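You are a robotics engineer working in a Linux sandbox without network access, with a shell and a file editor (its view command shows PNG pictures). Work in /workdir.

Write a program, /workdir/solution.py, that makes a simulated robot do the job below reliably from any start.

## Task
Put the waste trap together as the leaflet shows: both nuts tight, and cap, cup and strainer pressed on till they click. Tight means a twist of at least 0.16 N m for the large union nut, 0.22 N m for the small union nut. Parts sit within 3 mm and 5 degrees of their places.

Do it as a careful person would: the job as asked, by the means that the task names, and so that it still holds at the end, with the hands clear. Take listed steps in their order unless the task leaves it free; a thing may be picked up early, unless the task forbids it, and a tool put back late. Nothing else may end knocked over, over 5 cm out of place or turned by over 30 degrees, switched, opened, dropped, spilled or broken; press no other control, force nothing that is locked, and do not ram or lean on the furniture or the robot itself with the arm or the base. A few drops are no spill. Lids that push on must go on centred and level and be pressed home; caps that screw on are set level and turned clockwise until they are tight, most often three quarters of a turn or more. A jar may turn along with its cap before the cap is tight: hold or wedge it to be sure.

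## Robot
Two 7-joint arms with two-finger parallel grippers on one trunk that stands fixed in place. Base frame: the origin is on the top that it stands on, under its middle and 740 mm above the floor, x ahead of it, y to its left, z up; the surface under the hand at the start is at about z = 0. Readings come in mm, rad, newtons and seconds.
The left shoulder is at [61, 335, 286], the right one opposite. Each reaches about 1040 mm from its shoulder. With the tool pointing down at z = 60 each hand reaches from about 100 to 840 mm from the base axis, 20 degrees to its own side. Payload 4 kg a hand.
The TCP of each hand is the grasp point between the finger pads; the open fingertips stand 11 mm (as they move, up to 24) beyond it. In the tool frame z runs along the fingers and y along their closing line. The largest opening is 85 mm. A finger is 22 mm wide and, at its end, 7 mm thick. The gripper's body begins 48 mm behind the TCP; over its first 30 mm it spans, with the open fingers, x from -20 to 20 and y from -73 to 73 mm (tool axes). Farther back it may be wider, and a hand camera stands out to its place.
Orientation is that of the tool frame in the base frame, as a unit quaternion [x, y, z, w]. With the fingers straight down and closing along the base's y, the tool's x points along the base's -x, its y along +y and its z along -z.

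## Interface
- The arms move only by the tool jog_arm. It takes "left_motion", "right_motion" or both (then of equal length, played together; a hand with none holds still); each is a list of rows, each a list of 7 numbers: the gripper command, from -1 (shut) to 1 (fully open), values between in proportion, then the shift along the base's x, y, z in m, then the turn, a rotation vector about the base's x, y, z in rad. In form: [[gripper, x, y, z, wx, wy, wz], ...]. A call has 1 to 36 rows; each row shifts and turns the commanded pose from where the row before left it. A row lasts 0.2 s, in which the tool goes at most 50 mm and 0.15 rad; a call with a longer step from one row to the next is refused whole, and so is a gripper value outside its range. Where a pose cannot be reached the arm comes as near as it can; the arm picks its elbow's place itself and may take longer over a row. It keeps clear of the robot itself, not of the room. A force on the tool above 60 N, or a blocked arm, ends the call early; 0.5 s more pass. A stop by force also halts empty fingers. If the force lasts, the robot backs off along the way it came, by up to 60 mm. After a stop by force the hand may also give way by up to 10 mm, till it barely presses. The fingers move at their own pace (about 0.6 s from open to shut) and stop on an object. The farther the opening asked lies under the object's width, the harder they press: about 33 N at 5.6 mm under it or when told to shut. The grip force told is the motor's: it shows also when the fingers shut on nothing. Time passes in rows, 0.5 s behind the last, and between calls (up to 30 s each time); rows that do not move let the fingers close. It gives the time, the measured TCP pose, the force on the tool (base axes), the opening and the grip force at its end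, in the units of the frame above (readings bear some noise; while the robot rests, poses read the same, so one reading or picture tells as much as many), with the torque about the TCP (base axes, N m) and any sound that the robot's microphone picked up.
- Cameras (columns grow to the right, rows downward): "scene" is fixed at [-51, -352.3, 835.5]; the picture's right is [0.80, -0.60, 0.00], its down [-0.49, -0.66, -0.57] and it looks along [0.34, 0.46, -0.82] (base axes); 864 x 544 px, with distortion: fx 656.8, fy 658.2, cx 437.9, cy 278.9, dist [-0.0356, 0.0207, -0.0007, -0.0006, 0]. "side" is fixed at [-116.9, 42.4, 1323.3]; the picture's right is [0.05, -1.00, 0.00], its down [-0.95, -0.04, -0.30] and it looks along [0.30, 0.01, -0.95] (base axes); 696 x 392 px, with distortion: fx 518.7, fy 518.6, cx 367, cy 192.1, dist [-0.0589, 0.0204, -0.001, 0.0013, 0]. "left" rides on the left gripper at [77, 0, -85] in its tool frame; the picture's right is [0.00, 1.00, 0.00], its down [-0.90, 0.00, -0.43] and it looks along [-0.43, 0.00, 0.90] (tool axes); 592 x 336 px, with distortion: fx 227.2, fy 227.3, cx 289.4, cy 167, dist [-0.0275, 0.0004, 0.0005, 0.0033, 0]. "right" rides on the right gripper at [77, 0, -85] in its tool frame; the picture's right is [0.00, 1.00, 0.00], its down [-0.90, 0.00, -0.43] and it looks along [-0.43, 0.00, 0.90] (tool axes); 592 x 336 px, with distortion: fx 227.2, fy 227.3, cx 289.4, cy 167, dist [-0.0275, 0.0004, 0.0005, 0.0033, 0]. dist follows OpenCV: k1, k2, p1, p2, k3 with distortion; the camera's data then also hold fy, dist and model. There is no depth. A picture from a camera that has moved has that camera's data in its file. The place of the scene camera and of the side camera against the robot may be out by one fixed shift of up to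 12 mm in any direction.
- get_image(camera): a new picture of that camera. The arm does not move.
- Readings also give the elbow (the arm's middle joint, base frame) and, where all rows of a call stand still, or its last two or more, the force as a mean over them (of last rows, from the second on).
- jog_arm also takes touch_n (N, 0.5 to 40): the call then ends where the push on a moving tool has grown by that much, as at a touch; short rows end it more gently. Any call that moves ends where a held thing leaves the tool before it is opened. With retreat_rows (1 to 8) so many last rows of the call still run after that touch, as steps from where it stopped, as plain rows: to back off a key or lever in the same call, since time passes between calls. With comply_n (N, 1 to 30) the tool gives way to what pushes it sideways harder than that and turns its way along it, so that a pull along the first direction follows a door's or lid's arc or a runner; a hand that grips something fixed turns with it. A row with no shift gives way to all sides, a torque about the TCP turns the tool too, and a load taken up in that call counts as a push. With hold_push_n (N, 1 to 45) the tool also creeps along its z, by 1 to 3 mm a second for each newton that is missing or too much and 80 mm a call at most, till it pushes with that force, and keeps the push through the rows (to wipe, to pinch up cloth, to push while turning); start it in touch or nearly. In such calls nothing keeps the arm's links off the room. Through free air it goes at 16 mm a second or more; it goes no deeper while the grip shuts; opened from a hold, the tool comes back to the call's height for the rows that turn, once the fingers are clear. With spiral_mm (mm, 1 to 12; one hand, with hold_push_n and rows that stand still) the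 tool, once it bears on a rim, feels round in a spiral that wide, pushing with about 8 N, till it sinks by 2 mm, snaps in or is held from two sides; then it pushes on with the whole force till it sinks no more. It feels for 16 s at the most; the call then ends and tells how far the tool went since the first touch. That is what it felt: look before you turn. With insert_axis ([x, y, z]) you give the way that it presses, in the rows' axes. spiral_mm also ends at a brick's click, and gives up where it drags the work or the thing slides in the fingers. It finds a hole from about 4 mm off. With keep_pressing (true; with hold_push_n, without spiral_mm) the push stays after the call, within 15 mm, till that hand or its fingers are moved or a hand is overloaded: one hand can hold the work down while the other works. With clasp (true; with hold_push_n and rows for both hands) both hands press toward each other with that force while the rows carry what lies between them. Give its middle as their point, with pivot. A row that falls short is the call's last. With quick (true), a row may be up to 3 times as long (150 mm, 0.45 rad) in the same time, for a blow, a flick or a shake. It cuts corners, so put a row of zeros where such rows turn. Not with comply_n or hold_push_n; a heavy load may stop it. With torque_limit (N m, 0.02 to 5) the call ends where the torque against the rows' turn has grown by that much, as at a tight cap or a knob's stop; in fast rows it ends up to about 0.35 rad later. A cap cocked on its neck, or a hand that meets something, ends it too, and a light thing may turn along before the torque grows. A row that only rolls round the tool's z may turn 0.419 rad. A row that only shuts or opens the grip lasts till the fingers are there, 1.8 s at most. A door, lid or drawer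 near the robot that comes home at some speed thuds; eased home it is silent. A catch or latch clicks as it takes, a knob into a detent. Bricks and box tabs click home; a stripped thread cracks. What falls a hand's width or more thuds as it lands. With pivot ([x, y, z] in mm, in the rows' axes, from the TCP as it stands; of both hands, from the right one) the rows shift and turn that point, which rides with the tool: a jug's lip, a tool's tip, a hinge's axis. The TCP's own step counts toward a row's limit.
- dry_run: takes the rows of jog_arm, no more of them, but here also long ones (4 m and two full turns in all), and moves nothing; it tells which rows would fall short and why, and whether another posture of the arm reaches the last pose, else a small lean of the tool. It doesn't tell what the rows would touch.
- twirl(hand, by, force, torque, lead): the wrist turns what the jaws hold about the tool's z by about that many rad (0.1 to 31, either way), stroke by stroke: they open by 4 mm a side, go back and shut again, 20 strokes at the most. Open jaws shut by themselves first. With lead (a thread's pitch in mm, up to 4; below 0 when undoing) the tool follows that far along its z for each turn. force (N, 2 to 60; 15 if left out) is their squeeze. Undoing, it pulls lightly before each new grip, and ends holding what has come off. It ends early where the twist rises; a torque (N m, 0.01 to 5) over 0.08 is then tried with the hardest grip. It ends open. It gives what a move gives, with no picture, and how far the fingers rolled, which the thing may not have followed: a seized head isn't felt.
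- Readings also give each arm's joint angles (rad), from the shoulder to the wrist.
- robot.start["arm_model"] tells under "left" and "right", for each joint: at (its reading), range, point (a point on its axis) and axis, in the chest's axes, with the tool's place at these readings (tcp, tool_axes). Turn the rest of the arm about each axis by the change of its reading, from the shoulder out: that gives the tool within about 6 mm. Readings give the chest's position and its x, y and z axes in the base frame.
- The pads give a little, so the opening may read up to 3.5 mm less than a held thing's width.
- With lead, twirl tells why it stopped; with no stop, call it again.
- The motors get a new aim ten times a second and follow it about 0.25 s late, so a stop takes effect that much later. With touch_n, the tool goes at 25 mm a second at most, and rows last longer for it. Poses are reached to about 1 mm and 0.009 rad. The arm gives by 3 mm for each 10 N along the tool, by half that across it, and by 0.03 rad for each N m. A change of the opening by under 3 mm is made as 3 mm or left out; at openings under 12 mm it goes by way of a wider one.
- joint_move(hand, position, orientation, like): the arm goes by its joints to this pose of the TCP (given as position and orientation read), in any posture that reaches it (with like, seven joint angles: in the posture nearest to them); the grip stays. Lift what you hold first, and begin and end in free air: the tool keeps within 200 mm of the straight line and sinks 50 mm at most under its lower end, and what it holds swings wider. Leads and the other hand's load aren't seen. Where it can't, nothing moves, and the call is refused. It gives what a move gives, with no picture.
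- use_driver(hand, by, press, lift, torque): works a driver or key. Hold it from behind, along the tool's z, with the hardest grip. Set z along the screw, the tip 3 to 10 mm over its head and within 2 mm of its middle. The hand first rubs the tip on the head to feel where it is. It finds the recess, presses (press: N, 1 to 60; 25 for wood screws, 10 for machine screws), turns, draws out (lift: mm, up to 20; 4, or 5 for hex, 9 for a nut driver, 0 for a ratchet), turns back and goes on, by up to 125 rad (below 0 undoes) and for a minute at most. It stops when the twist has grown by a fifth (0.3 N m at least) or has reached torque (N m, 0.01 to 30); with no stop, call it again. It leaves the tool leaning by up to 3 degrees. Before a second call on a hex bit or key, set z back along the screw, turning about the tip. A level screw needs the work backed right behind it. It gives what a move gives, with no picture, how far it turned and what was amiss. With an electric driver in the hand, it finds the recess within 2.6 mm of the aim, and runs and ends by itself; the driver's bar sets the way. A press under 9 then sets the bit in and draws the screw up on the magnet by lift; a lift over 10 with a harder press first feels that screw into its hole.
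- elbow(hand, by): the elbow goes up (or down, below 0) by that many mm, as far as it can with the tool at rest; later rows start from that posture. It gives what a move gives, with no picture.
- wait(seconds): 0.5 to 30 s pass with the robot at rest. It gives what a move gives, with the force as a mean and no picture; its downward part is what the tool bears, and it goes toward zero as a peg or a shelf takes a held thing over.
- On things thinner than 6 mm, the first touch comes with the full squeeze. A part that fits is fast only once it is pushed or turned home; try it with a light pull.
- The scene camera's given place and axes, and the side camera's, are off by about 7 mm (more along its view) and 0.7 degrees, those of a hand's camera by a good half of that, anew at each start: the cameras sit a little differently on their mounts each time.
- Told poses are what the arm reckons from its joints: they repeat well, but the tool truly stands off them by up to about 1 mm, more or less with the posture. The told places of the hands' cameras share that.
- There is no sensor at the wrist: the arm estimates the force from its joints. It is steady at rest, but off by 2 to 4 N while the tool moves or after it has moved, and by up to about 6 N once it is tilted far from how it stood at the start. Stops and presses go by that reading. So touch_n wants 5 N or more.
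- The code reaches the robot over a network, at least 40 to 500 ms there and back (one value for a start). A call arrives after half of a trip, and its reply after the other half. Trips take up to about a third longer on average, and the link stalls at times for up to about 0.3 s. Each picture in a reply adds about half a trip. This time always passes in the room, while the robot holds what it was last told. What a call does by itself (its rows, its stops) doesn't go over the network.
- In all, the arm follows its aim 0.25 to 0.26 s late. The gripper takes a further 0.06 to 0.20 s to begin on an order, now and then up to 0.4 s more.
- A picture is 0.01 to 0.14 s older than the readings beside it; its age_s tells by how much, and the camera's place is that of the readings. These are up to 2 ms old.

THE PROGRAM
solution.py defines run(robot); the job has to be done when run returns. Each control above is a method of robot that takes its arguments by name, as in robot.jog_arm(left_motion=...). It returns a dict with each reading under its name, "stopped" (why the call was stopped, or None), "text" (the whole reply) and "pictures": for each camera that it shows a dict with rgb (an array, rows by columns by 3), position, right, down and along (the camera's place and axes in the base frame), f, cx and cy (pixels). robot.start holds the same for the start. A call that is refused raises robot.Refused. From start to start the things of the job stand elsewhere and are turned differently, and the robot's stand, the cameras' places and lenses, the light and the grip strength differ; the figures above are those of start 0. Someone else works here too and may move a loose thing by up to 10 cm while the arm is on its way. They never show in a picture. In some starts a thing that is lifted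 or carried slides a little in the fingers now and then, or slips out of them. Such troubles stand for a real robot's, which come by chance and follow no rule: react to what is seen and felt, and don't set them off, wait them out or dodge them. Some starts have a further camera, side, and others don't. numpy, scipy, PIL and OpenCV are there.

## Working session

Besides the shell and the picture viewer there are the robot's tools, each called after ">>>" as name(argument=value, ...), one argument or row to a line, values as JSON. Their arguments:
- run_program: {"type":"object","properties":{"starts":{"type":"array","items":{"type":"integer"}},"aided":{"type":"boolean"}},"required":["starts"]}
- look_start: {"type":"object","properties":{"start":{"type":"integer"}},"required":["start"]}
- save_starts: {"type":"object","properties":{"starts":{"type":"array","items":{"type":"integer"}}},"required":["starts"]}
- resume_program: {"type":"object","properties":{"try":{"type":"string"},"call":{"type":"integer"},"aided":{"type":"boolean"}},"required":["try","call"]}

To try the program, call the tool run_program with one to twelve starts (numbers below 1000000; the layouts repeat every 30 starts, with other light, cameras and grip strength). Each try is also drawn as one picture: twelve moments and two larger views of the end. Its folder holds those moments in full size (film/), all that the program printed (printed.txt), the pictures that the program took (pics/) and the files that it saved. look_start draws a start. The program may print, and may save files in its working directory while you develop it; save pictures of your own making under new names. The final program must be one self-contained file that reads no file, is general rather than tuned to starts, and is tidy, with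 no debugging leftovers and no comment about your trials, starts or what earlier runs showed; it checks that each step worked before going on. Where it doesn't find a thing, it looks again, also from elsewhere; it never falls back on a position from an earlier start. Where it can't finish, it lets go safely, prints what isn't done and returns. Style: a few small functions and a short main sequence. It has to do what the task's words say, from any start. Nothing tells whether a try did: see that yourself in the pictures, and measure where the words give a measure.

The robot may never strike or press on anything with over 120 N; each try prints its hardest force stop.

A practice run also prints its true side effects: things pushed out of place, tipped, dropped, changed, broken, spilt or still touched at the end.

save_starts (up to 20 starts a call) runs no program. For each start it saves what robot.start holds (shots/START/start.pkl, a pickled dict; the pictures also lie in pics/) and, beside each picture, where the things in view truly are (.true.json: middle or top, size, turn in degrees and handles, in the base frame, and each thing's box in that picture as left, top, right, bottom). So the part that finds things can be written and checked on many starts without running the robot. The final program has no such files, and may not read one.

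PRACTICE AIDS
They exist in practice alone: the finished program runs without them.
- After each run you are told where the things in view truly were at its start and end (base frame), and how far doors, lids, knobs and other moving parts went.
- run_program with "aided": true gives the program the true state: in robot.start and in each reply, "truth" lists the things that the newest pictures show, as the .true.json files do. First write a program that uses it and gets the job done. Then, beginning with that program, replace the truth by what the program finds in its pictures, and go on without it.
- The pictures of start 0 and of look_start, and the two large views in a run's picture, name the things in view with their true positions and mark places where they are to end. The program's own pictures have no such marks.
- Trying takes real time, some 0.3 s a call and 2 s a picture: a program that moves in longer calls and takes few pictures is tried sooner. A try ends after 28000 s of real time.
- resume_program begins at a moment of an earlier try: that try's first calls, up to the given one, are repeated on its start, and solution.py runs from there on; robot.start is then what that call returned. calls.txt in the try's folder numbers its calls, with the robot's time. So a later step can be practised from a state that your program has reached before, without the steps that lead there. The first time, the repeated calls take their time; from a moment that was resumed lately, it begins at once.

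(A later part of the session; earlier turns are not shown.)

```bash
cd /workdir; cat src/a_geometry.py src/b_things.py
```

```text
"""Assembles the waste trap with two arms, guided by the hand cameras.

Lengths are in mm, angles in rad and forces in N, in the robot's base frame.
"""
import re
from collections import namedtuple
from copy import copy
from functools import cached_property, lru_cache

import cv2
import numpy as np
from scipy import ndimage
from scipy.spatial.transform import Rotation, Slerp

X, Y, Z = np.eye(3)
DOWN = np.diag([-1.0, 1.0, -1.0])
HEADINGS = np.arange(0, 2 * np.pi, np.pi / 12)
CIRCLE = np.c_[np.cos(HEADINGS), np.sin(HEADINGS), 0 * HEADINGS]
RANDOM = np.random.default_rng(0)


# ---------------------------------------------------------------- geometry

def turn(vector):
    return Rotation.from_rotvec(vector).as_matrix()


def norm(vectors):
    return np.sqrt(np.einsum('...i,...i', vectors, vectors))


def unit(vectors):
    return vectors / np.maximum(norm(vectors), 1e-9)[..., None]


def wrap(angle):
    return (angle + np.pi) % (2 * np.pi) - np.pi


def angle_between(a, b):
    return np.arctan2(norm(np.cross(a, b)), (a * b).sum(-1))


def swing(a, b):
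    """The rotation vector that takes direction a to direction b the shortest way."""
    return unit(np.cross(a, b) + 1e-7 * X) * angle_between(a, b)[..., None]


def lattice(*axes):
    return np.stack(np.meshgrid(*axes, indexing='ij'), -1).reshape(-1, len(axes))


def lookup(image, column, row, border=cv2.BORDER_REPLICATE):
    """The image's values at any array of fractional pixel positions."""
    count, width = column.size, 1024
    maps = np.zeros((2, (count // width + 1) * width), np.float32)
    maps[0, :count], maps[1, :count] = column.ravel(), row.ravel()
    values = cv2.remap(image, *maps.reshape(2, -1, width), cv2.INTER_LINEAR, borderMode=border)
    return values.reshape(-1, *image.shape[2:])[:count].reshape(column.shape + image.shape[2:])


class Round:
    """A solid of revolution about z, from its closed (radius, height) profile."""
    CELL, MARGIN = 0.25, 10

    def __init__(self, profile):
        self.profile = np.array(profile, float)
        self.profile[:, 1] -= self.profile[:, 1].max() / 2
        self.radius, self.half = self.profile.max(0)
        self.reach = np.hypot(self.radius, self.half)
        self.limit = np.array([self.radius, self.half]) + self.MARGIN
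        heights = np.arange(-self.limit[1], self.limit[1] + 0.1, self.CELL)
        cells = lattice(heights, np.arange(0, self.limit[0] + 0.1, self.CELL))[:, ::-1]
        gap, inside = np.full(len(cells), 1e3), np.zeros(len(cells), bool)
        for a, b in zip(self.profile, np.roll(self.profile, -1, 0)):
            share = np.clip((cells - a) @ (b - a) / ((b - a) @ (b - a)), 0, 1)
            if a[0] or b[0]:
                gap = np.minimum(gap, norm(cells - a - share[:, None] * (b - a)))
            if a[1] != b[1]:
                crossing = a[0] + (cells[:, 1] - a[1]) * (b[0] - a[0]) / (b[1] - a[1])
                inside ^= ((a[1] > cells[:, 1]) != (b[1] > cells[:, 1])) & (crossing > cells[:, 0])
        self.table = np.where(inside, -gap, gap).reshape(len(heights), -1).astype(np.float32)

    def distance(self, points):
        r, z = np.hypot(points[..., 0], points[..., 1]), points[..., 2]
        beyond = np.hypot(np.maximum(r - self.limit[0], 0), np.maximum(abs(z) - self.limit[1], 0))
        return lookup(self.table, r / self.CELL, (z + self.limit[1]) / self.CELL) + beyond

    def outline(self, eye):
        """Points and tangents of the rims and of the silhouette seen from the eye."""
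        points, tangents = [], []
        range_, bearing = np.hypot(*eye[:2]), np.arctan2(eye[1], eye[0])
        for (r, z), (r2, z2) in zip(self.profile, np.roll(self.profile, -1, 0)):
            if r > 0:
                angles = np.linspace(0, 2 * np.pi, int(2 * r) + 6, endpoint=False)
                radial = np.c_[np.cos(angles), np.sin(angles), 0 * angles]
                points.append(r * radial + z * Z)
                tangents.append(radial[:, [1, 0, 2]] * [-1, 1, 0])
            cosine = (r + (r2 - r) * (eye[2] - z) / (z2 - z)) / range_ if abs(z2 - z) > 2.5 else 2
            for angle in (bearing + np.arccos(cosine) * np.array([-1, 1]) if abs(cosine) < 1 else ()):
                radial = np.array([np.cos(angle), np.sin(angle), 0])
                line, steps = line_points(r * radial + z * Z, r2 * radial + z2 * Z, 2.5)
                points.append(line)
                tangents.append(steps)
        return np.vstack(points), np.vstack(tangents)


def line_points(a, b, spacing):
    count = max(1, int(norm(b - a) / spacing))
    return a + (np.arange(count)[:, None] + 0.5) / count * (b - a), np.tile(unit(b - a), (count, 1))


class Box:
    def __init__(self, *size):
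        self.half = np.array(size) / 2
        self.reach = norm(self.half)
        self.corners = lattice([-1, 1], [-1, 1], [-1, 1]) * self.half

    def distance(self, points):
        excess = abs(points) - self.half
        return norm(np.maximum(excess, 0)) + np.minimum(np.maximum(np.maximum(excess[..., 0], excess[..., 1]), excess[..., 2]), 0)

    def outline(self, eye):
        lines = [line_points(self.corners[i], self.corners[i | bit], 6)
                 for i in range(8) for bit in (1, 2, 4) if not i & bit]
        return [np.vstack(column) for column in zip(*lines)]

    def surface(self):
        spacing = np.clip(self.half.min(), 6, 16)
        points = lattice(*[np.linspace(-half, half, int(2 * half / spacing) + 2) for half in self.half])
        return points[self.distance(points) > -0.01]


class Body:
    """Solids, each with its offset and rotation, placed together in the room."""

    def __init__(self, solids, centre=(0, 0, 0), rotation=np.eye(3), seen=None):
        self.solids, self.centre, self.rotation = solids, np.array(centre, float), rotation
        self.seen = seen or len(solids)

    @property
    def axis(self):
        return self.rotation[:, 2]

    def at(self, centre, rotation):
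        return Body(self.solids, centre, rotation, self.seen)

    def moved(self, shift, rotation_vector=(0, 0, 0)):
        return self.at(self.centre + shift, turn(rotation_vector) @ self.rotation)

    def carried(self, position, rotation):
        """The body in the room, if its place is given in a frame with that pose."""
        return self.at(position + rotation @ self.centre, rotation @ self.rotation)

    def seen_from(self, position, rotation):
        """The body in a frame with that pose."""
        return self.at((self.centre - position) @ rotation, rotation.T @ self.rotation)

    def point(self, local):
        return self.centre + np.asarray(local, float) @ self.rotation.T

    def placed(self):
        return [(shape, self.point(offset), self.rotation @ axes) for shape, offset, axes in self.solids]

    def distance(self, points):
        return np.min([shape.distance((points - centre) @ axes) for shape, centre, axes in self.placed()], 0)

    def outline(self, eye):
        """The outline of the solids whose edges are worth matching in a picture."""
        pieces = [(*shape.outline((eye - centre) @ axes), centre, axes)
                  for shape, centre, axes in self.placed()[:self.seen]]
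        return (np.vstack([points @ axes.T + centre for points, _, centre, axes in pieces]),
                np.vstack([tangents @ axes.T for _, tangents, _, axes in pieces]))


def solid(shape, offset=(0, 0, 0), rotation_vector=(0, 0, 0)):
    return shape, np.array(offset, float), turn(rotation_vector)


def rod(radius, length):
    return Round([(0, 0), (radius, 0), (radius, length), (0, length)])


def tube(inner, outer, length):
    return Round([(inner, 0), (outer, 0), (outer, length), (inner, length)])


def hidden(eye, points, bodies):
    """Which points the bodies hide from the eye."""
    rays, lengths = unit(eye - points), norm(eye - points)
    result = np.zeros(len(points), bool)
    for shape, centre, axes in (each for body in bodies for each in body.placed()):
        middle = ((centre - points) * rays).sum(1)
        chord = shape.reach ** 2 - norm(centre - points) ** 2 + middle ** 2
        half = np.sqrt(np.maximum(chord, 0))
        near, far = np.maximum(middle - half, 0), np.minimum(middle + half, lengths)
        i = np.flatnonzero((far > near) & ~result)
        if len(i):
            steps = near[i, None] + (far - near)[i, None] * np.linspace(0, 1, 48) ** 1.5
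            samples = ((points[i] - centre) @ axes)[:, None] + steps[..., None] * (rays[i] @ axes)[:, None]
            result[i] = shape.distance(samples).min(1) < -0.2
    return result


def gaps(points, bodies):
    """For each solid of the bodies, how near the points come to it; only roughly where that is far."""
    def gap(shape, centre, axes):
        rough = shape.distance((points[::23] - centre) @ axes).min()
        return rough if rough > 60 else shape.distance((points - centre) @ axes).min()

    return np.array([gap(*each) for body in bodies for each in body.placed()])


def template_of(body, outer, low, high, margin, count):
    """Points inside the body and in a shell round its outer form, with weights that compare the two."""
    points = RANDOM.uniform(low, high, (40000, 3))
    gap = outer.distance(points)
    inside, shell = points[body.distance(points) < -0.3][:count], points[(gap > margin) & (gap < 2 * margin)][:count]
    return np.vstack([inside, shell]), np.r_[np.full(len(inside), 1 / len(inside)), np.full(len(shell), -1 / len(shell))]


# ---------------------------------------------------------------- the things of the job

LEVELS = np.array([0, 8, 16])  # the table, the board, and the trap's plate or the gasket's pedestal
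LEAN = np.radians(63)
ROBOT = Body([
    solid(rod(57, 90), (0, 0, 45)), solid(Box(200, 70, 40), (-25, 0, 102)), solid(Box(110, 76, 900), (-25, 0, 450)),  # the trunk
    solid(rod(58, 360), (60, 335, 180)), solid(rod(58, 360), (60, -335, 180))])  # the feet of the arms
FURNITURE = Body([
    *ROBOT.solids, solid(Box(2000, 3000, 100), (0, 0, -50)),  # the table
    solid(Box(400, 3000, 2000), (870, 0, 0)), solid(Box(400, 3000, 400), (650, 0, 930))])  # the wall and what hangs on it
BOARD = Body([solid(Box(260, 560, 8), (0, 0, 4)), solid(rod(27, 8), (-40, 235, 12)),
              solid(rod(11, 16), (70, 160, 16)), solid(tube(11, 14, 12), (70, -160, 14))], seen=1)
LEAFLET = Body([solid(Box(297, 420, 4), (69, 0, 133), -LEAN * Y),
                solid(Box(180, 420, 8), (96, 0, 0))], seen=1)
TRAP = Body([
    solid(tube(16.3, 21, 25), (0, 0, 100.5)),
    solid(tube(10.7, 15.7, 25), (100, 0, 100.5)),
    solid(rod(16.1, 36), (0, 44, 71), np.pi / 2 * X),
    solid(Box(200, 120, 8), (45, 0, 12)),
    solid(Round([(0, 0), (32, 0), (32, 68), (25.8, 74), (20, 72), (0, 72)]), (0, 0, 52)),
    solid(rod(12.5, 84), (70, 0, 60), np.pi / 2 * Y),
    solid(rod(15, 34), (100, 0, 71))], seen=5)


def fingertip(opening):
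    """How far the fingertips stand beyond the TCP."""
    return np.sqrt(57.15 ** 2 - (opening / 2 - 5.3) ** 2) - 32.4


def gripper(opening):
    """The solids of the hand in its tool frame: two pads, the links behind them and the body."""
    def link(a, b, width, thickness):
        (y, z), (dy, dz) = np.add(a, b) / 2, np.subtract(b, a)
        return [solid(Box(width, thickness, np.hypot(dy, dz)), (0, side * y, z), -side * np.arctan2(dy, dz) * X)
                for side in (1, -1)]

    face, tip = opening / 2, fingertip(opening)
    knuckle = np.array([face + 7.5, tip - 44.5])
    crank = np.arctan2(knuckle[1] + 77.5, knuckle[0] - 13.2) - 0.99
    driver = (30.6 + 31.7 * np.cos(crank), -83.5 + 31.7 * np.sin(crank))
    return (link((face + 3.6, tip - 37.5), (face + 3.6, tip), 22, 7.2)
            + link((face + 11, tip - 46), (face + 9, tip - 18), 24, 12)
            + link((13.2, -77.5), knuckle + unit(knuckle - [13.2, -77.5]) * 5, 39, 12)
            + link(knuckle, knuckle + [22, -8], 28, 14)
            + link(driver, knuckle + [18, -6.5], 28, 12)
            + link((30.6, -83.5), driver, 28, 14)
            + [solid(Box(44, 60, 40), (0, 0, -83)), solid(Box(90, 84, 100), (-10, 0, -133))])


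CAMERA = np.array([77, 0, -85])
CAMERA_AND_WRIST = [solid(Box(36, 28, 31), (80, 0, -104)), solid(Box(60, 94, 30), (55, 0, -153)),
                    solid(Box(96, 96, 180), (0, 0, -270))]


@lru_cache
def hand_points(opening):
    """Points all over the hand, in its tool frame."""
    return np.vstack([shape.surface() @ axes.T + offset for shape, offset, axes in gripper(opening) + CAMERA_AND_WRIST])


Grip = namedtuple('Grip', 'height span width beyond wall pitches')


def across(height, width, beyond):
    """A grip across the part at a height above its lower end, with the fingertips that far beyond."""
    return Grip(height, width, width, beyond, 0, np.radians(range(-150, 151, 15)))


def by_wall(height, width, radius, pitches=(0,)):
    """A grip on a ring's wall, which leaves it round. A pitched finger puts only its corner into a narrow bore."""
    return Grip(height, width, width, 0, radius, np.radians(pitches))


def squashing(span, width):
    """A grip across a ring, which gives from its span to that width."""
    return Grip(2, span, width, 0, 0, np.radians(range(-75, 76, 15)))


class Part:
    """A round part.

    seat: where its centre ends, along the trap and above the table.
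    grip: how it is held to be put on.
    spare: a grip that serves only to turn it over or to bring it to a better spot.
    push: the opening at which the fingertips bear on it, and the height at which they do.
    travel: how far it goes from where it is set on to its seat.
    twist: the torque at which it is tight, in N m.
    """

    def __init__(self, name, profile, seat, grip, spare=None, push=None, travel=0, twist=0, colour='neutral'):
        self.name, self.colour, self.grip, self.spare = name, colour, grip, spare
        self.push, self.travel, self.twist = push, travel, twist
        self.seat = np.array([seat[0], 0, seat[1]])
        self.shape = Round(profile)
        self.model = Body([solid(self.shape)])
        outer = cv2.convexHull(np.float32(profile + [(0, z) for _, z in profile]))[:, 0]
        extent = np.full(3, self.shape.reach + 8)
        self.template = template_of(self.model, Round(outer), -extent, extent, 4, 80)
        self.inside = self.template[0][self.template[1] > 0]
        self.looks = np.array([self.look(slant) for slant in np.linspace(0.02, np.pi - 0.02, 25)], np.float32)
        self.reversible = len(profile) == 4

    def look(self, slant):
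        """Points and tangents of the outline that shows from that angle to the axis."""
        eye = 250 * np.array([np.sin(slant), 0, np.cos(slant)])
        points, tangents = self.model.outline(eye)
        length = np.cumsum(norm(np.cross(tangents, unit(eye))) * ~hidden(eye, points, [self.model]))
        chosen = np.searchsorted(length, (np.arange(60) + 0.5) / 60 * length[-1])
        return np.vstack([points[chosen], points[chosen] + 0.5 * tangents[chosen]])

    def at(self, centre, axis=Z):
        return self.model.at(centre, turn(swing(Z, axis)))

    def ways(self, axis):
        """The ways round in which it can lie along a line."""
        return [axis] if self.reversible else [axis, -axis]

    def depth(self, axes):
        """How far the lowest point lies under the centre."""
        upright = np.asarray(axes)[..., 2:]
        radii, heights = self.shape.profile.T
        return (radii * np.sqrt(np.maximum(1 - upright ** 2, 0)) - heights * upright).max(-1)

    def settled(self, body, supports):
        """The measured pose, set exactly on end where the part stands level on the table or on the supports."""
        axis = -body.axis if self.reversible and body.axis[2] < 0 else body.axis
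        foot = body.centre * [1, 1, 0] + self.shape.profile[:2, 0].mean() * CIRCLE
        under = np.min([support.distance(foot + np.outer(LEVELS - 1, Z)[:, None]) for support in [FURNITURE, *supports]], 0) < 0
        miss = LEVELS[under.mean(1) > 0.5].max() + self.shape.half - body.centre[2]
        if abs(axis[2]) > 0.993 and abs(miss) < 5:
            return self.at(body.centre + miss * Z, np.sign(axis[2]) * Z)
        return self.at(body.centre, axis)


HOSE = Part('hose tail', [(5.7, 0), (10.5, 0), (10.5, 56), (8.7, 57), (8.7, 78), (5.7, 78)],
            (100, 127), across(45, 21, 14), push=(0, 78))
PIPE = Part('tail pipe', [(13.4, 0), (16, 0), (16, 85), (13.4, 85)],
            (0, 130.5), across(50, 32, 14), push=(23, 85))
RED = Part('small sealing ring', [(11, 0), (14.7, 0), (14.7, 9), (11, 9)],
           (100, 117.5), by_wall(4, 5, 12.5, (37, 45)), squashing(30, 14.5), push=(23, 9), travel=53, colour='red')
BLUE = Part('large sealing ring', [(16.5, 0), (20.2, 0), (20.2, 9), (16.5, 9)],
            (0, 117.5), by_wall(4, 8.2, 16.4), squashing(41, 19.5), push=(34, 9), travel=60, colour='blue')
LARGE_NUT = Part('large union nut', [(22.4, 0), (26.3, 0), (26.3, 27), (16.4, 27), (16.4, 24), (22.4, 24)],
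                 (0, 113), across(19, 52.8, 9), across(8, 52.8, 9), travel=5.5, twist=0.16)
SMALL_NUT = Part('small union nut', [(16.9, 0), (20.9, 0), (20.9, 27), (10.9, 27), (10.9, 24), (16.9, 24)],
                 (100, 112.5), across(19, 41.6, 9), across(8, 41.6, 9), travel=6, twist=0.22)
CAP = Part('blanking cap', [(9.4, 0), (12.7, 0), (12.7, 18), (0, 18), (0, 15), (9.4, 15)],
           (100, 160), across(12, 26, 6), across(5, 26, 6), push=(0, 18), travel=1)
CUP = Part('waste cup', [(16.3, 0), (19.6, 0), (19.6, 18), (29, 28.7), (29, 45), (21.7, 45), (21.7, 48),
                         (19.4, 48), (19.4, 28.7), (13.1, 22), (13.1, 18), (16.3, 18)],
           (0, 179), across(38, 58, 7), across(8, 39.2, 6), push=(38, 48), travel=1.4)
GASKET = Part('sink gasket', [(22.7, 0), (28.8, 0), (28.8, 5), (22.7, 5)],
              (0, 202.5), by_wall(2, 9, 24.3), by_wall(2, 9, 24.3, (-30, -15, 15, 30)), travel=3)
STRAINER = Part('sink strainer', [(17, 0), (18.5, 0), (18.5, 16), (29.4, 16), (29.4, 18), (4, 18), (4, 22), (7.1, 22),
                                  (7.1, 38), (0, 38), (0, 16), (17, 16)],
                (0, 209), across(29, 14.8, 9), across(3, 37, 6), push=(0, 38), travel=1)
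PARTS = HOSE, PIPE, RED, BLUE, LARGE_NUT, SMALL_NUT, CAP, CUP, GASKET, STRAINER
TUBES, SEALS, NUTS, CLICKING = (HOSE, PIPE), (RED, BLUE), (LARGE_NUT, SMALL_NUT), (CAP, CUP, STRAINER)
GOES_ON = {RED: HOSE, BLUE: PIPE, SMALL_NUT: HOSE, CAP: HOSE, CUP: PIPE, GASKET: CUP, STRAINER: CUP}
```

```bash
cd /workdir; cat src/c_vision.py
```

```text
# ---------------------------------------------------------------- seeing

STANDING = np.eye(6)[[0, 1, 5]]  # the shifts and the turn that are open to a thing that stands level
FINGER_TINT = np.array([0.10, 0, -0.17])  # the tint of the fingers to a camera with no colour cast


def ramp(values, low, high):
    return np.clip((values - low) / (high - low), 0, 1)


def tint(colours):
    """The logarithms of red, green and blue over green."""
    logs = np.log(colours + 8)
    return logs - logs[..., 1:2]


class View:
    """An undistorted picture of a hand camera, with the hand as it stood. All views of a camera share its mount and its casts."""

    def __init__(self, picture, mount, casts, hand):
        self.mount, self.casts, self.hand = mount, casts, hand
        self.lens = np.array([[picture['f'], 0, picture['cx']], [0, picture.get('fy', picture['f']), picture['cy']], [0, 0, 1]])
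        self.told_eye = np.array(picture['position'], float)
        self.told_axes = Rotation.from_matrix(np.array([picture[k] for k in ('right', 'down', 'along')]).T).as_matrix()
        self.size = picture['rgb'].shape[1::-1]
        maps = cv2.initUndistortRectifyMap(self.lens, np.array(picture.get('dist', [0.0] * 5)), None, self.lens, self.size, cv2.CV_32F)
        self.rgb = cv2.remap(picture['rgb'], *maps, cv2.INTER_CUBIC, borderMode=cv2.BORDER_REPLICATE)
        self.smooth = cv2.GaussianBlur(self.rgb.astype(np.float32), (0, 0), 0.7)
        fingers = cv2.dilate(self.clear_of([]), np.ones((19, 19))) == 0
        casts.append(np.median(tint(self.smooth[fingers]), 0) - FINGER_TINT)

    @property
    def eye(self):
        return self.told_eye + self.told_axes @ self.mount[:3]

    @property
    def axes(self):
        return self.told_axes @ turn(self.mount[3:])

    def project(self, points):
        rays = (points - self.eye) @ (self.axes @ self.lens.T)
        return rays[..., :2] / np.maximum(rays[..., 2:], 1e-3)

    def shows(self, points, bodies):
        pixels = self.project(points)
        result = ((pixels > 4) & (pixels < np.subtract(self.size, 5))).all(1)
        result[result] = ~hidden(self.eye, points[result], [self.hand, *bodies])
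        return result

    def balanced(self):
        """The picture without the colour cast that the fingers show. Overexposed spots stay white."""
        gains = np.exp(-0.9 * np.median(self.casts, 0)).astype(np.float32)
        return np.minimum(self.smooth * gains, 255 * gains.min())

    def colour(self, name):
        """How surely each pixel is of that colour, from 0 to 1."""
        red, _, blue = np.moveaxis(tint(self.balanced()) - np.float32([0.04, 0, -0.10]), 2, 0)
        if name == 'green':
            return ramp(-red - 0.3 * blue, 0.09, 0.19) * ramp(blue, 0.2, 0.1)
        if name == 'blue':
            return ramp(blue - 0.5 * red, 0.25, 0.5)
        if name == 'red':
            return ramp(red + 0.5 * blue, 0.3, 0.6)
        grey = ramp(0.47 * red + 0.88 * blue, -0.17, -0.09) * ramp(abs(red), 0.25, 0.13)
        dark_lines = cv2.morphologyEx(np.log(self.smooth[..., 1] + 8), cv2.MORPH_BLACKHAT, np.ones((9, 9)))
        return np.maximum(grey, ramp(dark_lines, 0.2, 0.45) * ramp(red, -0.16, -0.06) * ramp(red, 0.4, 0.3))  # blur tints thin things

    def reddened(self):
        """The view with nothing in it but how red each pixel is."""
        view, colours = copy(self), self.balanced()
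        view.smooth = np.maximum(colours[..., :1] - colours[..., 1:2], 0).repeat(3, 2)
        return view

    @cached_property
    def grain(self):
        """Thin edges as complex numbers: the size tells how clear, the phase is twice the direction."""
        gradient = (cv2.Sobel(self.smooth, -1, 1, 0) + 1j * cv2.Sobel(self.smooth, -1, 0, 1)) / 8
        power = (abs(gradient) ** 2).sum(2)
        crest = (power / (cv2.dilate(power, np.ones((3, 3))) + 1e-3)) ** 2
        edges = (gradient ** 2).sum(2) / (power + 7 ** 2) * crest * self.clear_of([])
        return 2 * ndimage.gaussian_filter(edges, 1.2).astype(np.complex64)

    def fit(self, part, centres, axes):
        """For many poses at once, how well the part's outline runs along the picture's edges."""
        sight = unit(self.eye - centres)
        across = unit(np.cross(axes, sight) + 1e-6)
        frames = np.stack([np.cross(across, axes), across, axes], 1)
        camera = self.axes @ self.lens.T
        looks = part.looks[np.rint(angle_between(axes, sight) / np.pi * (len(part.looks) - 1)).astype(int)]
        rays = looks @ (frames @ camera).astype(np.float32) + (((centres - self.eye) @ camera).astype(np.float32))[:, None]
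        pixels, onward = np.split((rays[..., 0] + 1j * rays[..., 1]) / np.maximum(rays[..., 2], 1), 2, axis=1)
        along = (onward - pixels) ** 2
        index = np.ravel_multi_index(((pixels.imag + 0.5).astype(int), (pixels.real + 0.5).astype(int)), self.grain.shape, mode='clip')
        return -((self.grain.ravel()[index] * along.conj()).real / (abs(along) + 1e-6)).mean(1)

    def clear_of(self, bodies):
        """1 where the picture shows neither the hand nor these bodies, else 0."""
        mask = np.ones(self.size[::-1], np.float32)
        for body in (self.hand, *bodies):
            for shape, centre, axes in body.placed():
                points = shape.outline((self.eye - centre) @ axes)[0] @ axes.T + centre
                pixels = self.project(points[(points - self.eye) @ self.axes[:, 2] > 10])
                if len(pixels):
                    cv2.fillConvexPoly(mask, cv2.convexHull(pixels.astype(np.int32)), 0)
        return cv2.erode(mask, np.ones((7, 7)))


class Volume:
    """For each cell of a box, the share of the views that show a colour where the cell lies."""

    def __init__(self, views, colour, low, high, cell, known=()):
        self.low, self.cell = np.array(low, float), cell
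        columns, rows, levels = np.ceil((high - self.low) / cell).astype(int)
        votes = np.zeros((levels, rows, columns, 2), np.float32)
        for view in views:
            usable = view.clear_of(known)
            layers = np.dstack([view.colour(colour) * usable, usable]).astype(np.float32)
            for level in range(levels):
                plane = view.lens @ view.axes.T @ np.c_[cell * X, cell * Y, self.low + level * cell * Z - view.eye]
                ahead = plane[2, 0] * np.arange(columns) + plane[2, 1] * np.arange(rows)[:, None] + plane[2, 2] > 20
                votes[level] += ahead[..., None] * cv2.warpPerspective(
                    layers, plane, (columns, rows), flags=cv2.INTER_LINEAR | cv2.WARP_INVERSE_MAP)
        self.share = np.ascontiguousarray(((votes[..., 0] + 0.25) / (votes[..., 1] + 0.5)).T)

    def match(self, template, centres, rotations):
        """For each pose, how much more the colour shows inside the template than round it."""
        points, weights = template
        cells = ((centres - self.low)[:, None] + points @ rotations.transpose(0, 2, 1)) / self.cell + 0.5
        index = np.ravel_multi_index(np.moveaxis(cells.astype(int), 2, 0), self.share.shape, mode='clip')
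        return self.share.ravel()[index] ** 2 @ weights


def evolve(score, spread, rounds=8, count=500):
    """Random search round zero that narrows down on the offsets that score best."""
    mean, shape = np.zeros(len(spread)), np.diag(spread)
    for stage in np.linspace(1, 0, rounds):
        trials = mean + RANDOM.standard_normal((count, len(spread))) @ shape.T
        trials[0] = mean
        elite = trials[np.argsort(-score(trials, stage))[:count // 10]]
        shape = np.linalg.cholesky(0.8 * np.cov(elite.T) + 0.15 * shape @ shape.T)
        mean = elite.mean(0)
    return mean


class Edges:
    """The picture edges across a body's outline, and how twists of the body or of the camera shift that outline."""
    STEP = 0.5

    def __init__(self, views, body, others, twists, with_mount, reach):
        self.offsets = np.arange(-reach, reach + 0.1, self.STEP)
        slopes, gradients = zip(*[self.measure(view, body, others, twists, with_mount) for view in views])
        self.slopes, gradient = np.vstack(slopes), np.vstack(gradients)
        before, here, after = np.roll(gradient, 1, 1), gradient, np.roll(gradient, -1, 1)
        self.strength = (here >= after) & (here > before) & (abs(self.offsets) < reach)
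        self.strength = self.strength * here ** 2 / (here ** 2 + 9 ** 2)
        self.places = self.offsets + np.clip((before - after) / np.minimum(before - 2 * here + after, -1e-3), -1, 1) * self.STEP / 2

    def measure(self, view, body, others, twists, with_mount):
        points, tangents = body.outline(view.eye)
        shown = view.shows(points, [body, *others])
        points, tangents = points[shown], tangents[shown]
        pixels = view.project(points)
        normals = unit(view.project(points + 0.1 * tangents) - pixels)[:, ::-1] * [1, -1]
        flows = [twist[:3] + np.cross(twist[3:], points - body.centre) for twist in twists]
        if with_mount:
            flows += [-axis + 0 * points for axis in view.told_axes.T]
            flows += [-np.cross(axis, points - view.eye) for axis in view.axes.T]
        slopes = [((view.project(points + 1e-4 * flow) - pixels) * normals).sum(1) * 1e4 for flow in flows]
        across = pixels[:, None] + np.r_[self.offsets[0] - self.STEP, self.offsets, self.offsets[-1] + self.STEP][:, None] * normals[:, None]
        colours = lookup(view.smooth, across[..., 0], across[..., 1])
        return np.array(slopes).T, norm(colours[:, 2:] - colours[:, :-2])

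    def scores(self, trials, stage):
        blur = (0.7 + 1.3 * stage) / self.STEP
        keep = slice(None, None, len(self.slopes) // 1200 + 1)
        table = ndimage.gaussian_filter1d(self.strength[keep], blur, axis=1, mode='constant')
        columns = (trials @ self.slopes[keep].T - self.offsets[0]) / self.STEP
        return lookup(table, columns, np.broadcast_to(np.arange(len(table)), columns.shape), cv2.BORDER_CONSTANT).mean(1) * blur * 2.5

    def nearest(self, step, width=0.8):
        """For each outline point, the edge that the step puts it near and how well that edge suits."""
        suit = self.strength * np.exp(-0.5 * ((self.places - (self.slopes @ step)[:, None]) / width) ** 2)
        best = np.arange(len(suit)), suit.argmax(1)
        return self.places[best], suit[best]


def refine(views, body, twists, spread, others=(), mount=None, search=True):
    """Fits the body's outline to the views' edges. Returns the body and the share of its outline that lies on edges."""
    spread, total = np.array(spread, float), np.zeros(len(spread))
    for reach in ([14, 5, 3] if search else [3, 3]):
        edges = Edges(views, body, others, twists, mount is not None, reach)
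        if len(edges.slopes) < 15:
            return body, 0
        step = np.zeros(len(spread))
        if reach > 3:
            step = evolve(lambda trials, stage: edges.scores(trials, stage) - 0.002 * norm((total + trials) / spread) ** 2,
                          spread * (1 if reach > 5 else 0.3))
        for _ in range(6):
            places, weights = edges.nearest(step)
            weighted = edges.slopes.T * weights
            step = np.linalg.solve(weighted @ edges.slopes + np.diag(spread ** -2), weighted @ places - total / spread ** 2)
        total += step
        twist = step[:len(twists)] @ twists
        body = body.moved(twist[:3], twist[3:])
        if mount is not None:
            mount += step[len(twists):]
    return body, edges.nearest(step, 0.6)[1].mean()


def find_standing(views, model, colour, levels):
    """Finds the board, the leaflet or the trap, which stand level, by where its colour shows at some heights."""
    volume = Volume(views, colour, (40, -520, levels[0]), (700, 580, levels[-1] + 4), 4)
    model = model.at(0 * Z, np.eye(3))
    layers = [template_of(model, model, (-160, -310, level), (190, 310, level), 7, 100) for level in levels]
    template = np.vstack([points for points, _ in layers]), np.hstack([weights for _, weights in layers]) / len(levels)

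    def score(poses):
        return volume.match(template, poses * [1, 1, 0], turn(poses[:, 2:] * Z))

    poses = lattice(np.arange(130, 620, 14.), np.arange(-260, 330, 14.), np.arange(-np.pi, np.pi, 0.14))
    poses = poses[np.argsort(-np.concatenate([score(some) for some in np.array_split(poses, 30)]))[:8]]
    poses = np.array([pose + evolve(lambda trials, _: score(pose + trials), [15, 15, 0.1], 6, 300) for pose in poses])
    x, y, yaw = poses[score(poses).argmax()]
    return model.at((x, y, 0), turn(yaw * Z))


def peaks_of(volume, plan, spacing, least, count):
    peaks = np.argwhere((plan == ndimage.maximum_filter(plan, int(spacing), mode='constant', cval=np.inf)) & (plan > least))
    return volume.low[:2] + volume.cell * peaks[np.argsort(-plan[tuple(peaks.T)])[:count]]


def seeds_in(volume, part):
    """Places where the volume holds a lump of about the part's size, or the form of the standing part.

    A lump that floats, or that runs out at the side of the volume, is something else.
    """
    size, least = part.shape.radius / volume.cell, 0.7 if part.colour == 'neutral' else 0.52
    filled = ramp(volume.share[:, :, 4:], least, least + 0.2)
    lumps = ndimage.label(ndimage.binary_dilation(filled[..., :12].any(2), iterations=2))[0]
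    mass = ndimage.gaussian_filter(filled.sum(2) * ~np.isin(lumps, np.r_[0, lumps[:, 0], lumps[:, -1]]), 0.7 * size)
    cells, form = np.argwhere(mass > 0.03), 0 * mass
    for some in np.array_split(cells, 20):
        places = np.c_[volume.low[:2] + volume.cell * some, np.full(len(some), part.shape.half)]
        form[tuple(some.T)] = np.max([volume.match(part.template, places + level * Z, np.eye(3)[None]) for level in LEVELS], 0)
    seeds = np.vstack([peaks_of(volume, form, size, 0.25, 3), peaks_of(volume, mass, 1.5 * size, 0.15, 12)])
    return [seed for i, seed in enumerate(seeds) if all(norm(seeds[:i] - seed) > 6)]


def guesses_at(seed, part, views, volume, levels):
    """Poses of the part near a place, with its lowest point at about those levels, that suit the views, as (score, body)."""
    def poses(values):
        axes = unit(values[:, 3:])
        return values[:, :3] + part.depth(axes)[:, None] * Z, axes

    def score(values):
        centres, axes = poses(values)
        aloft = abs(values[:, 2] - np.clip(values[:, 2], min(levels) - 1, max(levels) + 1))
        edges = np.mean([view.fit(part, centres, axes) for view in views], 0)
        return edges + 0.5 * volume.match(part.template, centres, turn(swing(Z, axes))) - 0.03 * aloft

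    trials = np.c_[seed + RANDOM.normal(0, 2 + 0.15 * part.shape.reach, (2400, 2)),
                   RANDOM.choice(levels, 2400), unit(RANDOM.normal(size=(2400, 3)))]
    trials[:400, 3:] = Z + RANDOM.normal(0, 0.15, (400, 3))
    trials[:, :2] += trials[:, 3:5] * RANDOM.uniform(-0.6, 0.6, (2400, 1)) * part.shape.half
    trials, found = trials[np.argsort(-score(trials))], []
    for _ in range(3):
        best = trials[0] + evolve(lambda steps, _: score(trials[0] + steps), [4, 4, 3, 0.2, 0.2, 0.2], 7, 150)
        trials = trials[trials[:, 3:] @ unit(best[3:]) < 0.85]
        centres, axes = poses(best[None])
        found.append((score(best[None])[0], part.at(centres[0], axes[0])))
    return found


def best_views(views, place, others, count):
    """The views that show the surroundings of a place best."""
    probes = place + lattice([-20, 20], [-20, 20], [5, 25])
    worth = [view.shows(probes, others).mean() ** 3 / norm(view.eye - place) for view in views]
    return [views[i] for i in np.argsort(worth)[::-1][:count] if worth[i] > 0]


def refine_part(views, part, body, others, spread=(2, 2, 2, 0.12, 0.12)):
    twists = np.vstack([np.eye(6)[:3], np.c_[np.zeros((2, 3)), body.rotation.T[:2]]])
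    body, quality = refine(views, body, twists, spread, others)
    if part is CAP and mouth_evidence(views, body, others) < 0:
        body = part.at(body.centre, -body.axis)
    return body, quality * min(1, 2 * coloured(views, part, body, others))


def mouth_evidence(views, cap, others):
    """Above zero if the cap's mouth is at the end where it is taken to be. The mouth shows darker than its rim."""
    evidence, bore = 0, CAP.shape.profile[0, 0]
    for view in views:
        end = np.sign((view.eye - cap.centre) @ cap.axis)
        rim, inner = (cap.point((bore + step) * CIRCLE + end * CAP.shape.half * Z) for step in (1.5, -1.8))
        shown = view.shows(rim, others) & view.shows(inner, others)
        slant = abs(unit(view.eye - rim.mean(0)) @ cap.axis)
        if slant > 0.3 and shown.mean() > 0.5:
            outside, inside = (np.log(lookup(view.smooth, *view.project(ring[shown]).T) + 8).mean() for ring in (rim, inner))
            evidence += end * np.clip(0.3 + inside - outside, -0.3, 0.3) * (slant / norm(view.eye - cap.centre)) ** 2
    return evidence


def coloured(views, part, body, others):
    """The share of a part that shows in its colour."""
    inside, shares = body.point(part.inside), [0]
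    for view in views:
        pixels = view.project(inside[view.shows(inside, others)])
        shares.extend(lookup(view.colour(part.colour), *pixels.T))
    return np.mean(shares)


def agreement(views, body, others):
    """The share of a body's outline that lies on the views' edges, if it may shift a little."""
    return refine(views, body, np.eye(6)[:3], [1, 1, 0.5], others, search=False)[1]


def poses_near(part, place, levels, views, others):
    """Fits of the part, in whatever way it may lie there, to close views of a place, as (body, quality)."""
    volume = Volume(views, part.colour, [*place[:2] - 70, min(levels) - 10], [*place[:2] + 70, max(levels) + 100], 2.5)
    guesses = [guess for _, guess in guesses_at(place[:2], part, views, volume, levels)]
    return [refine_part(views, part, part.at(guess.centre, axis), others) for guess in guesses for axis in part.ways(guess.axis)]


def candidates_for(part, views, volume, others):
    """The likeliest poses of a part on the table, as (score, part, body)."""
    guesses = []
    for seed in seeds_in(volume, part):
        near = best_views(views, np.r_[seed, 15], others, 6)
        if len(near) > 1:
            guesses += [(*guess, near) for guess in guesses_at(seed, part, near[:4], volume, [*LEVELS, 8])]
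    for score, guess, near in sorted(guesses, key=lambda each: -each[0])[:3]:
        for axis in part.ways(guess.axis):
            body, quality = refine_part(near, part, part.at(guess.centre, axis), others)
            yield 0.5 * score + quality, part, body


def find_parts(views, parts, low, high, known, others):
    """The poses of those parts that show in a box. A second round leaves out of the pictures what the first has found."""
    found = {}
    for least in (0.75, 0.62):
        missing, bodies = [part for part in parts if part not in found], list(found.values())
        volumes = {colour: Volume(views, colour, low, high, 2.5, bodies + known * (colour == 'neutral'))
                   for colour in {part.colour for part in missing}}
        candidates = [each for part in missing for each in candidates_for(part, views, volumes[part.colour], others + bodies)]
        for score, part, body in sorted(candidates, key=lambda each: -each[0]):
            inside = body.point(part.inside)
            free = all(other.distance(inside).min() > -1 and norm(other.centre - body.centre) > 12 for other in found.values())
            if score > least and free and part not in found:
                found[part] = part.settled(body, others)
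    return found
```

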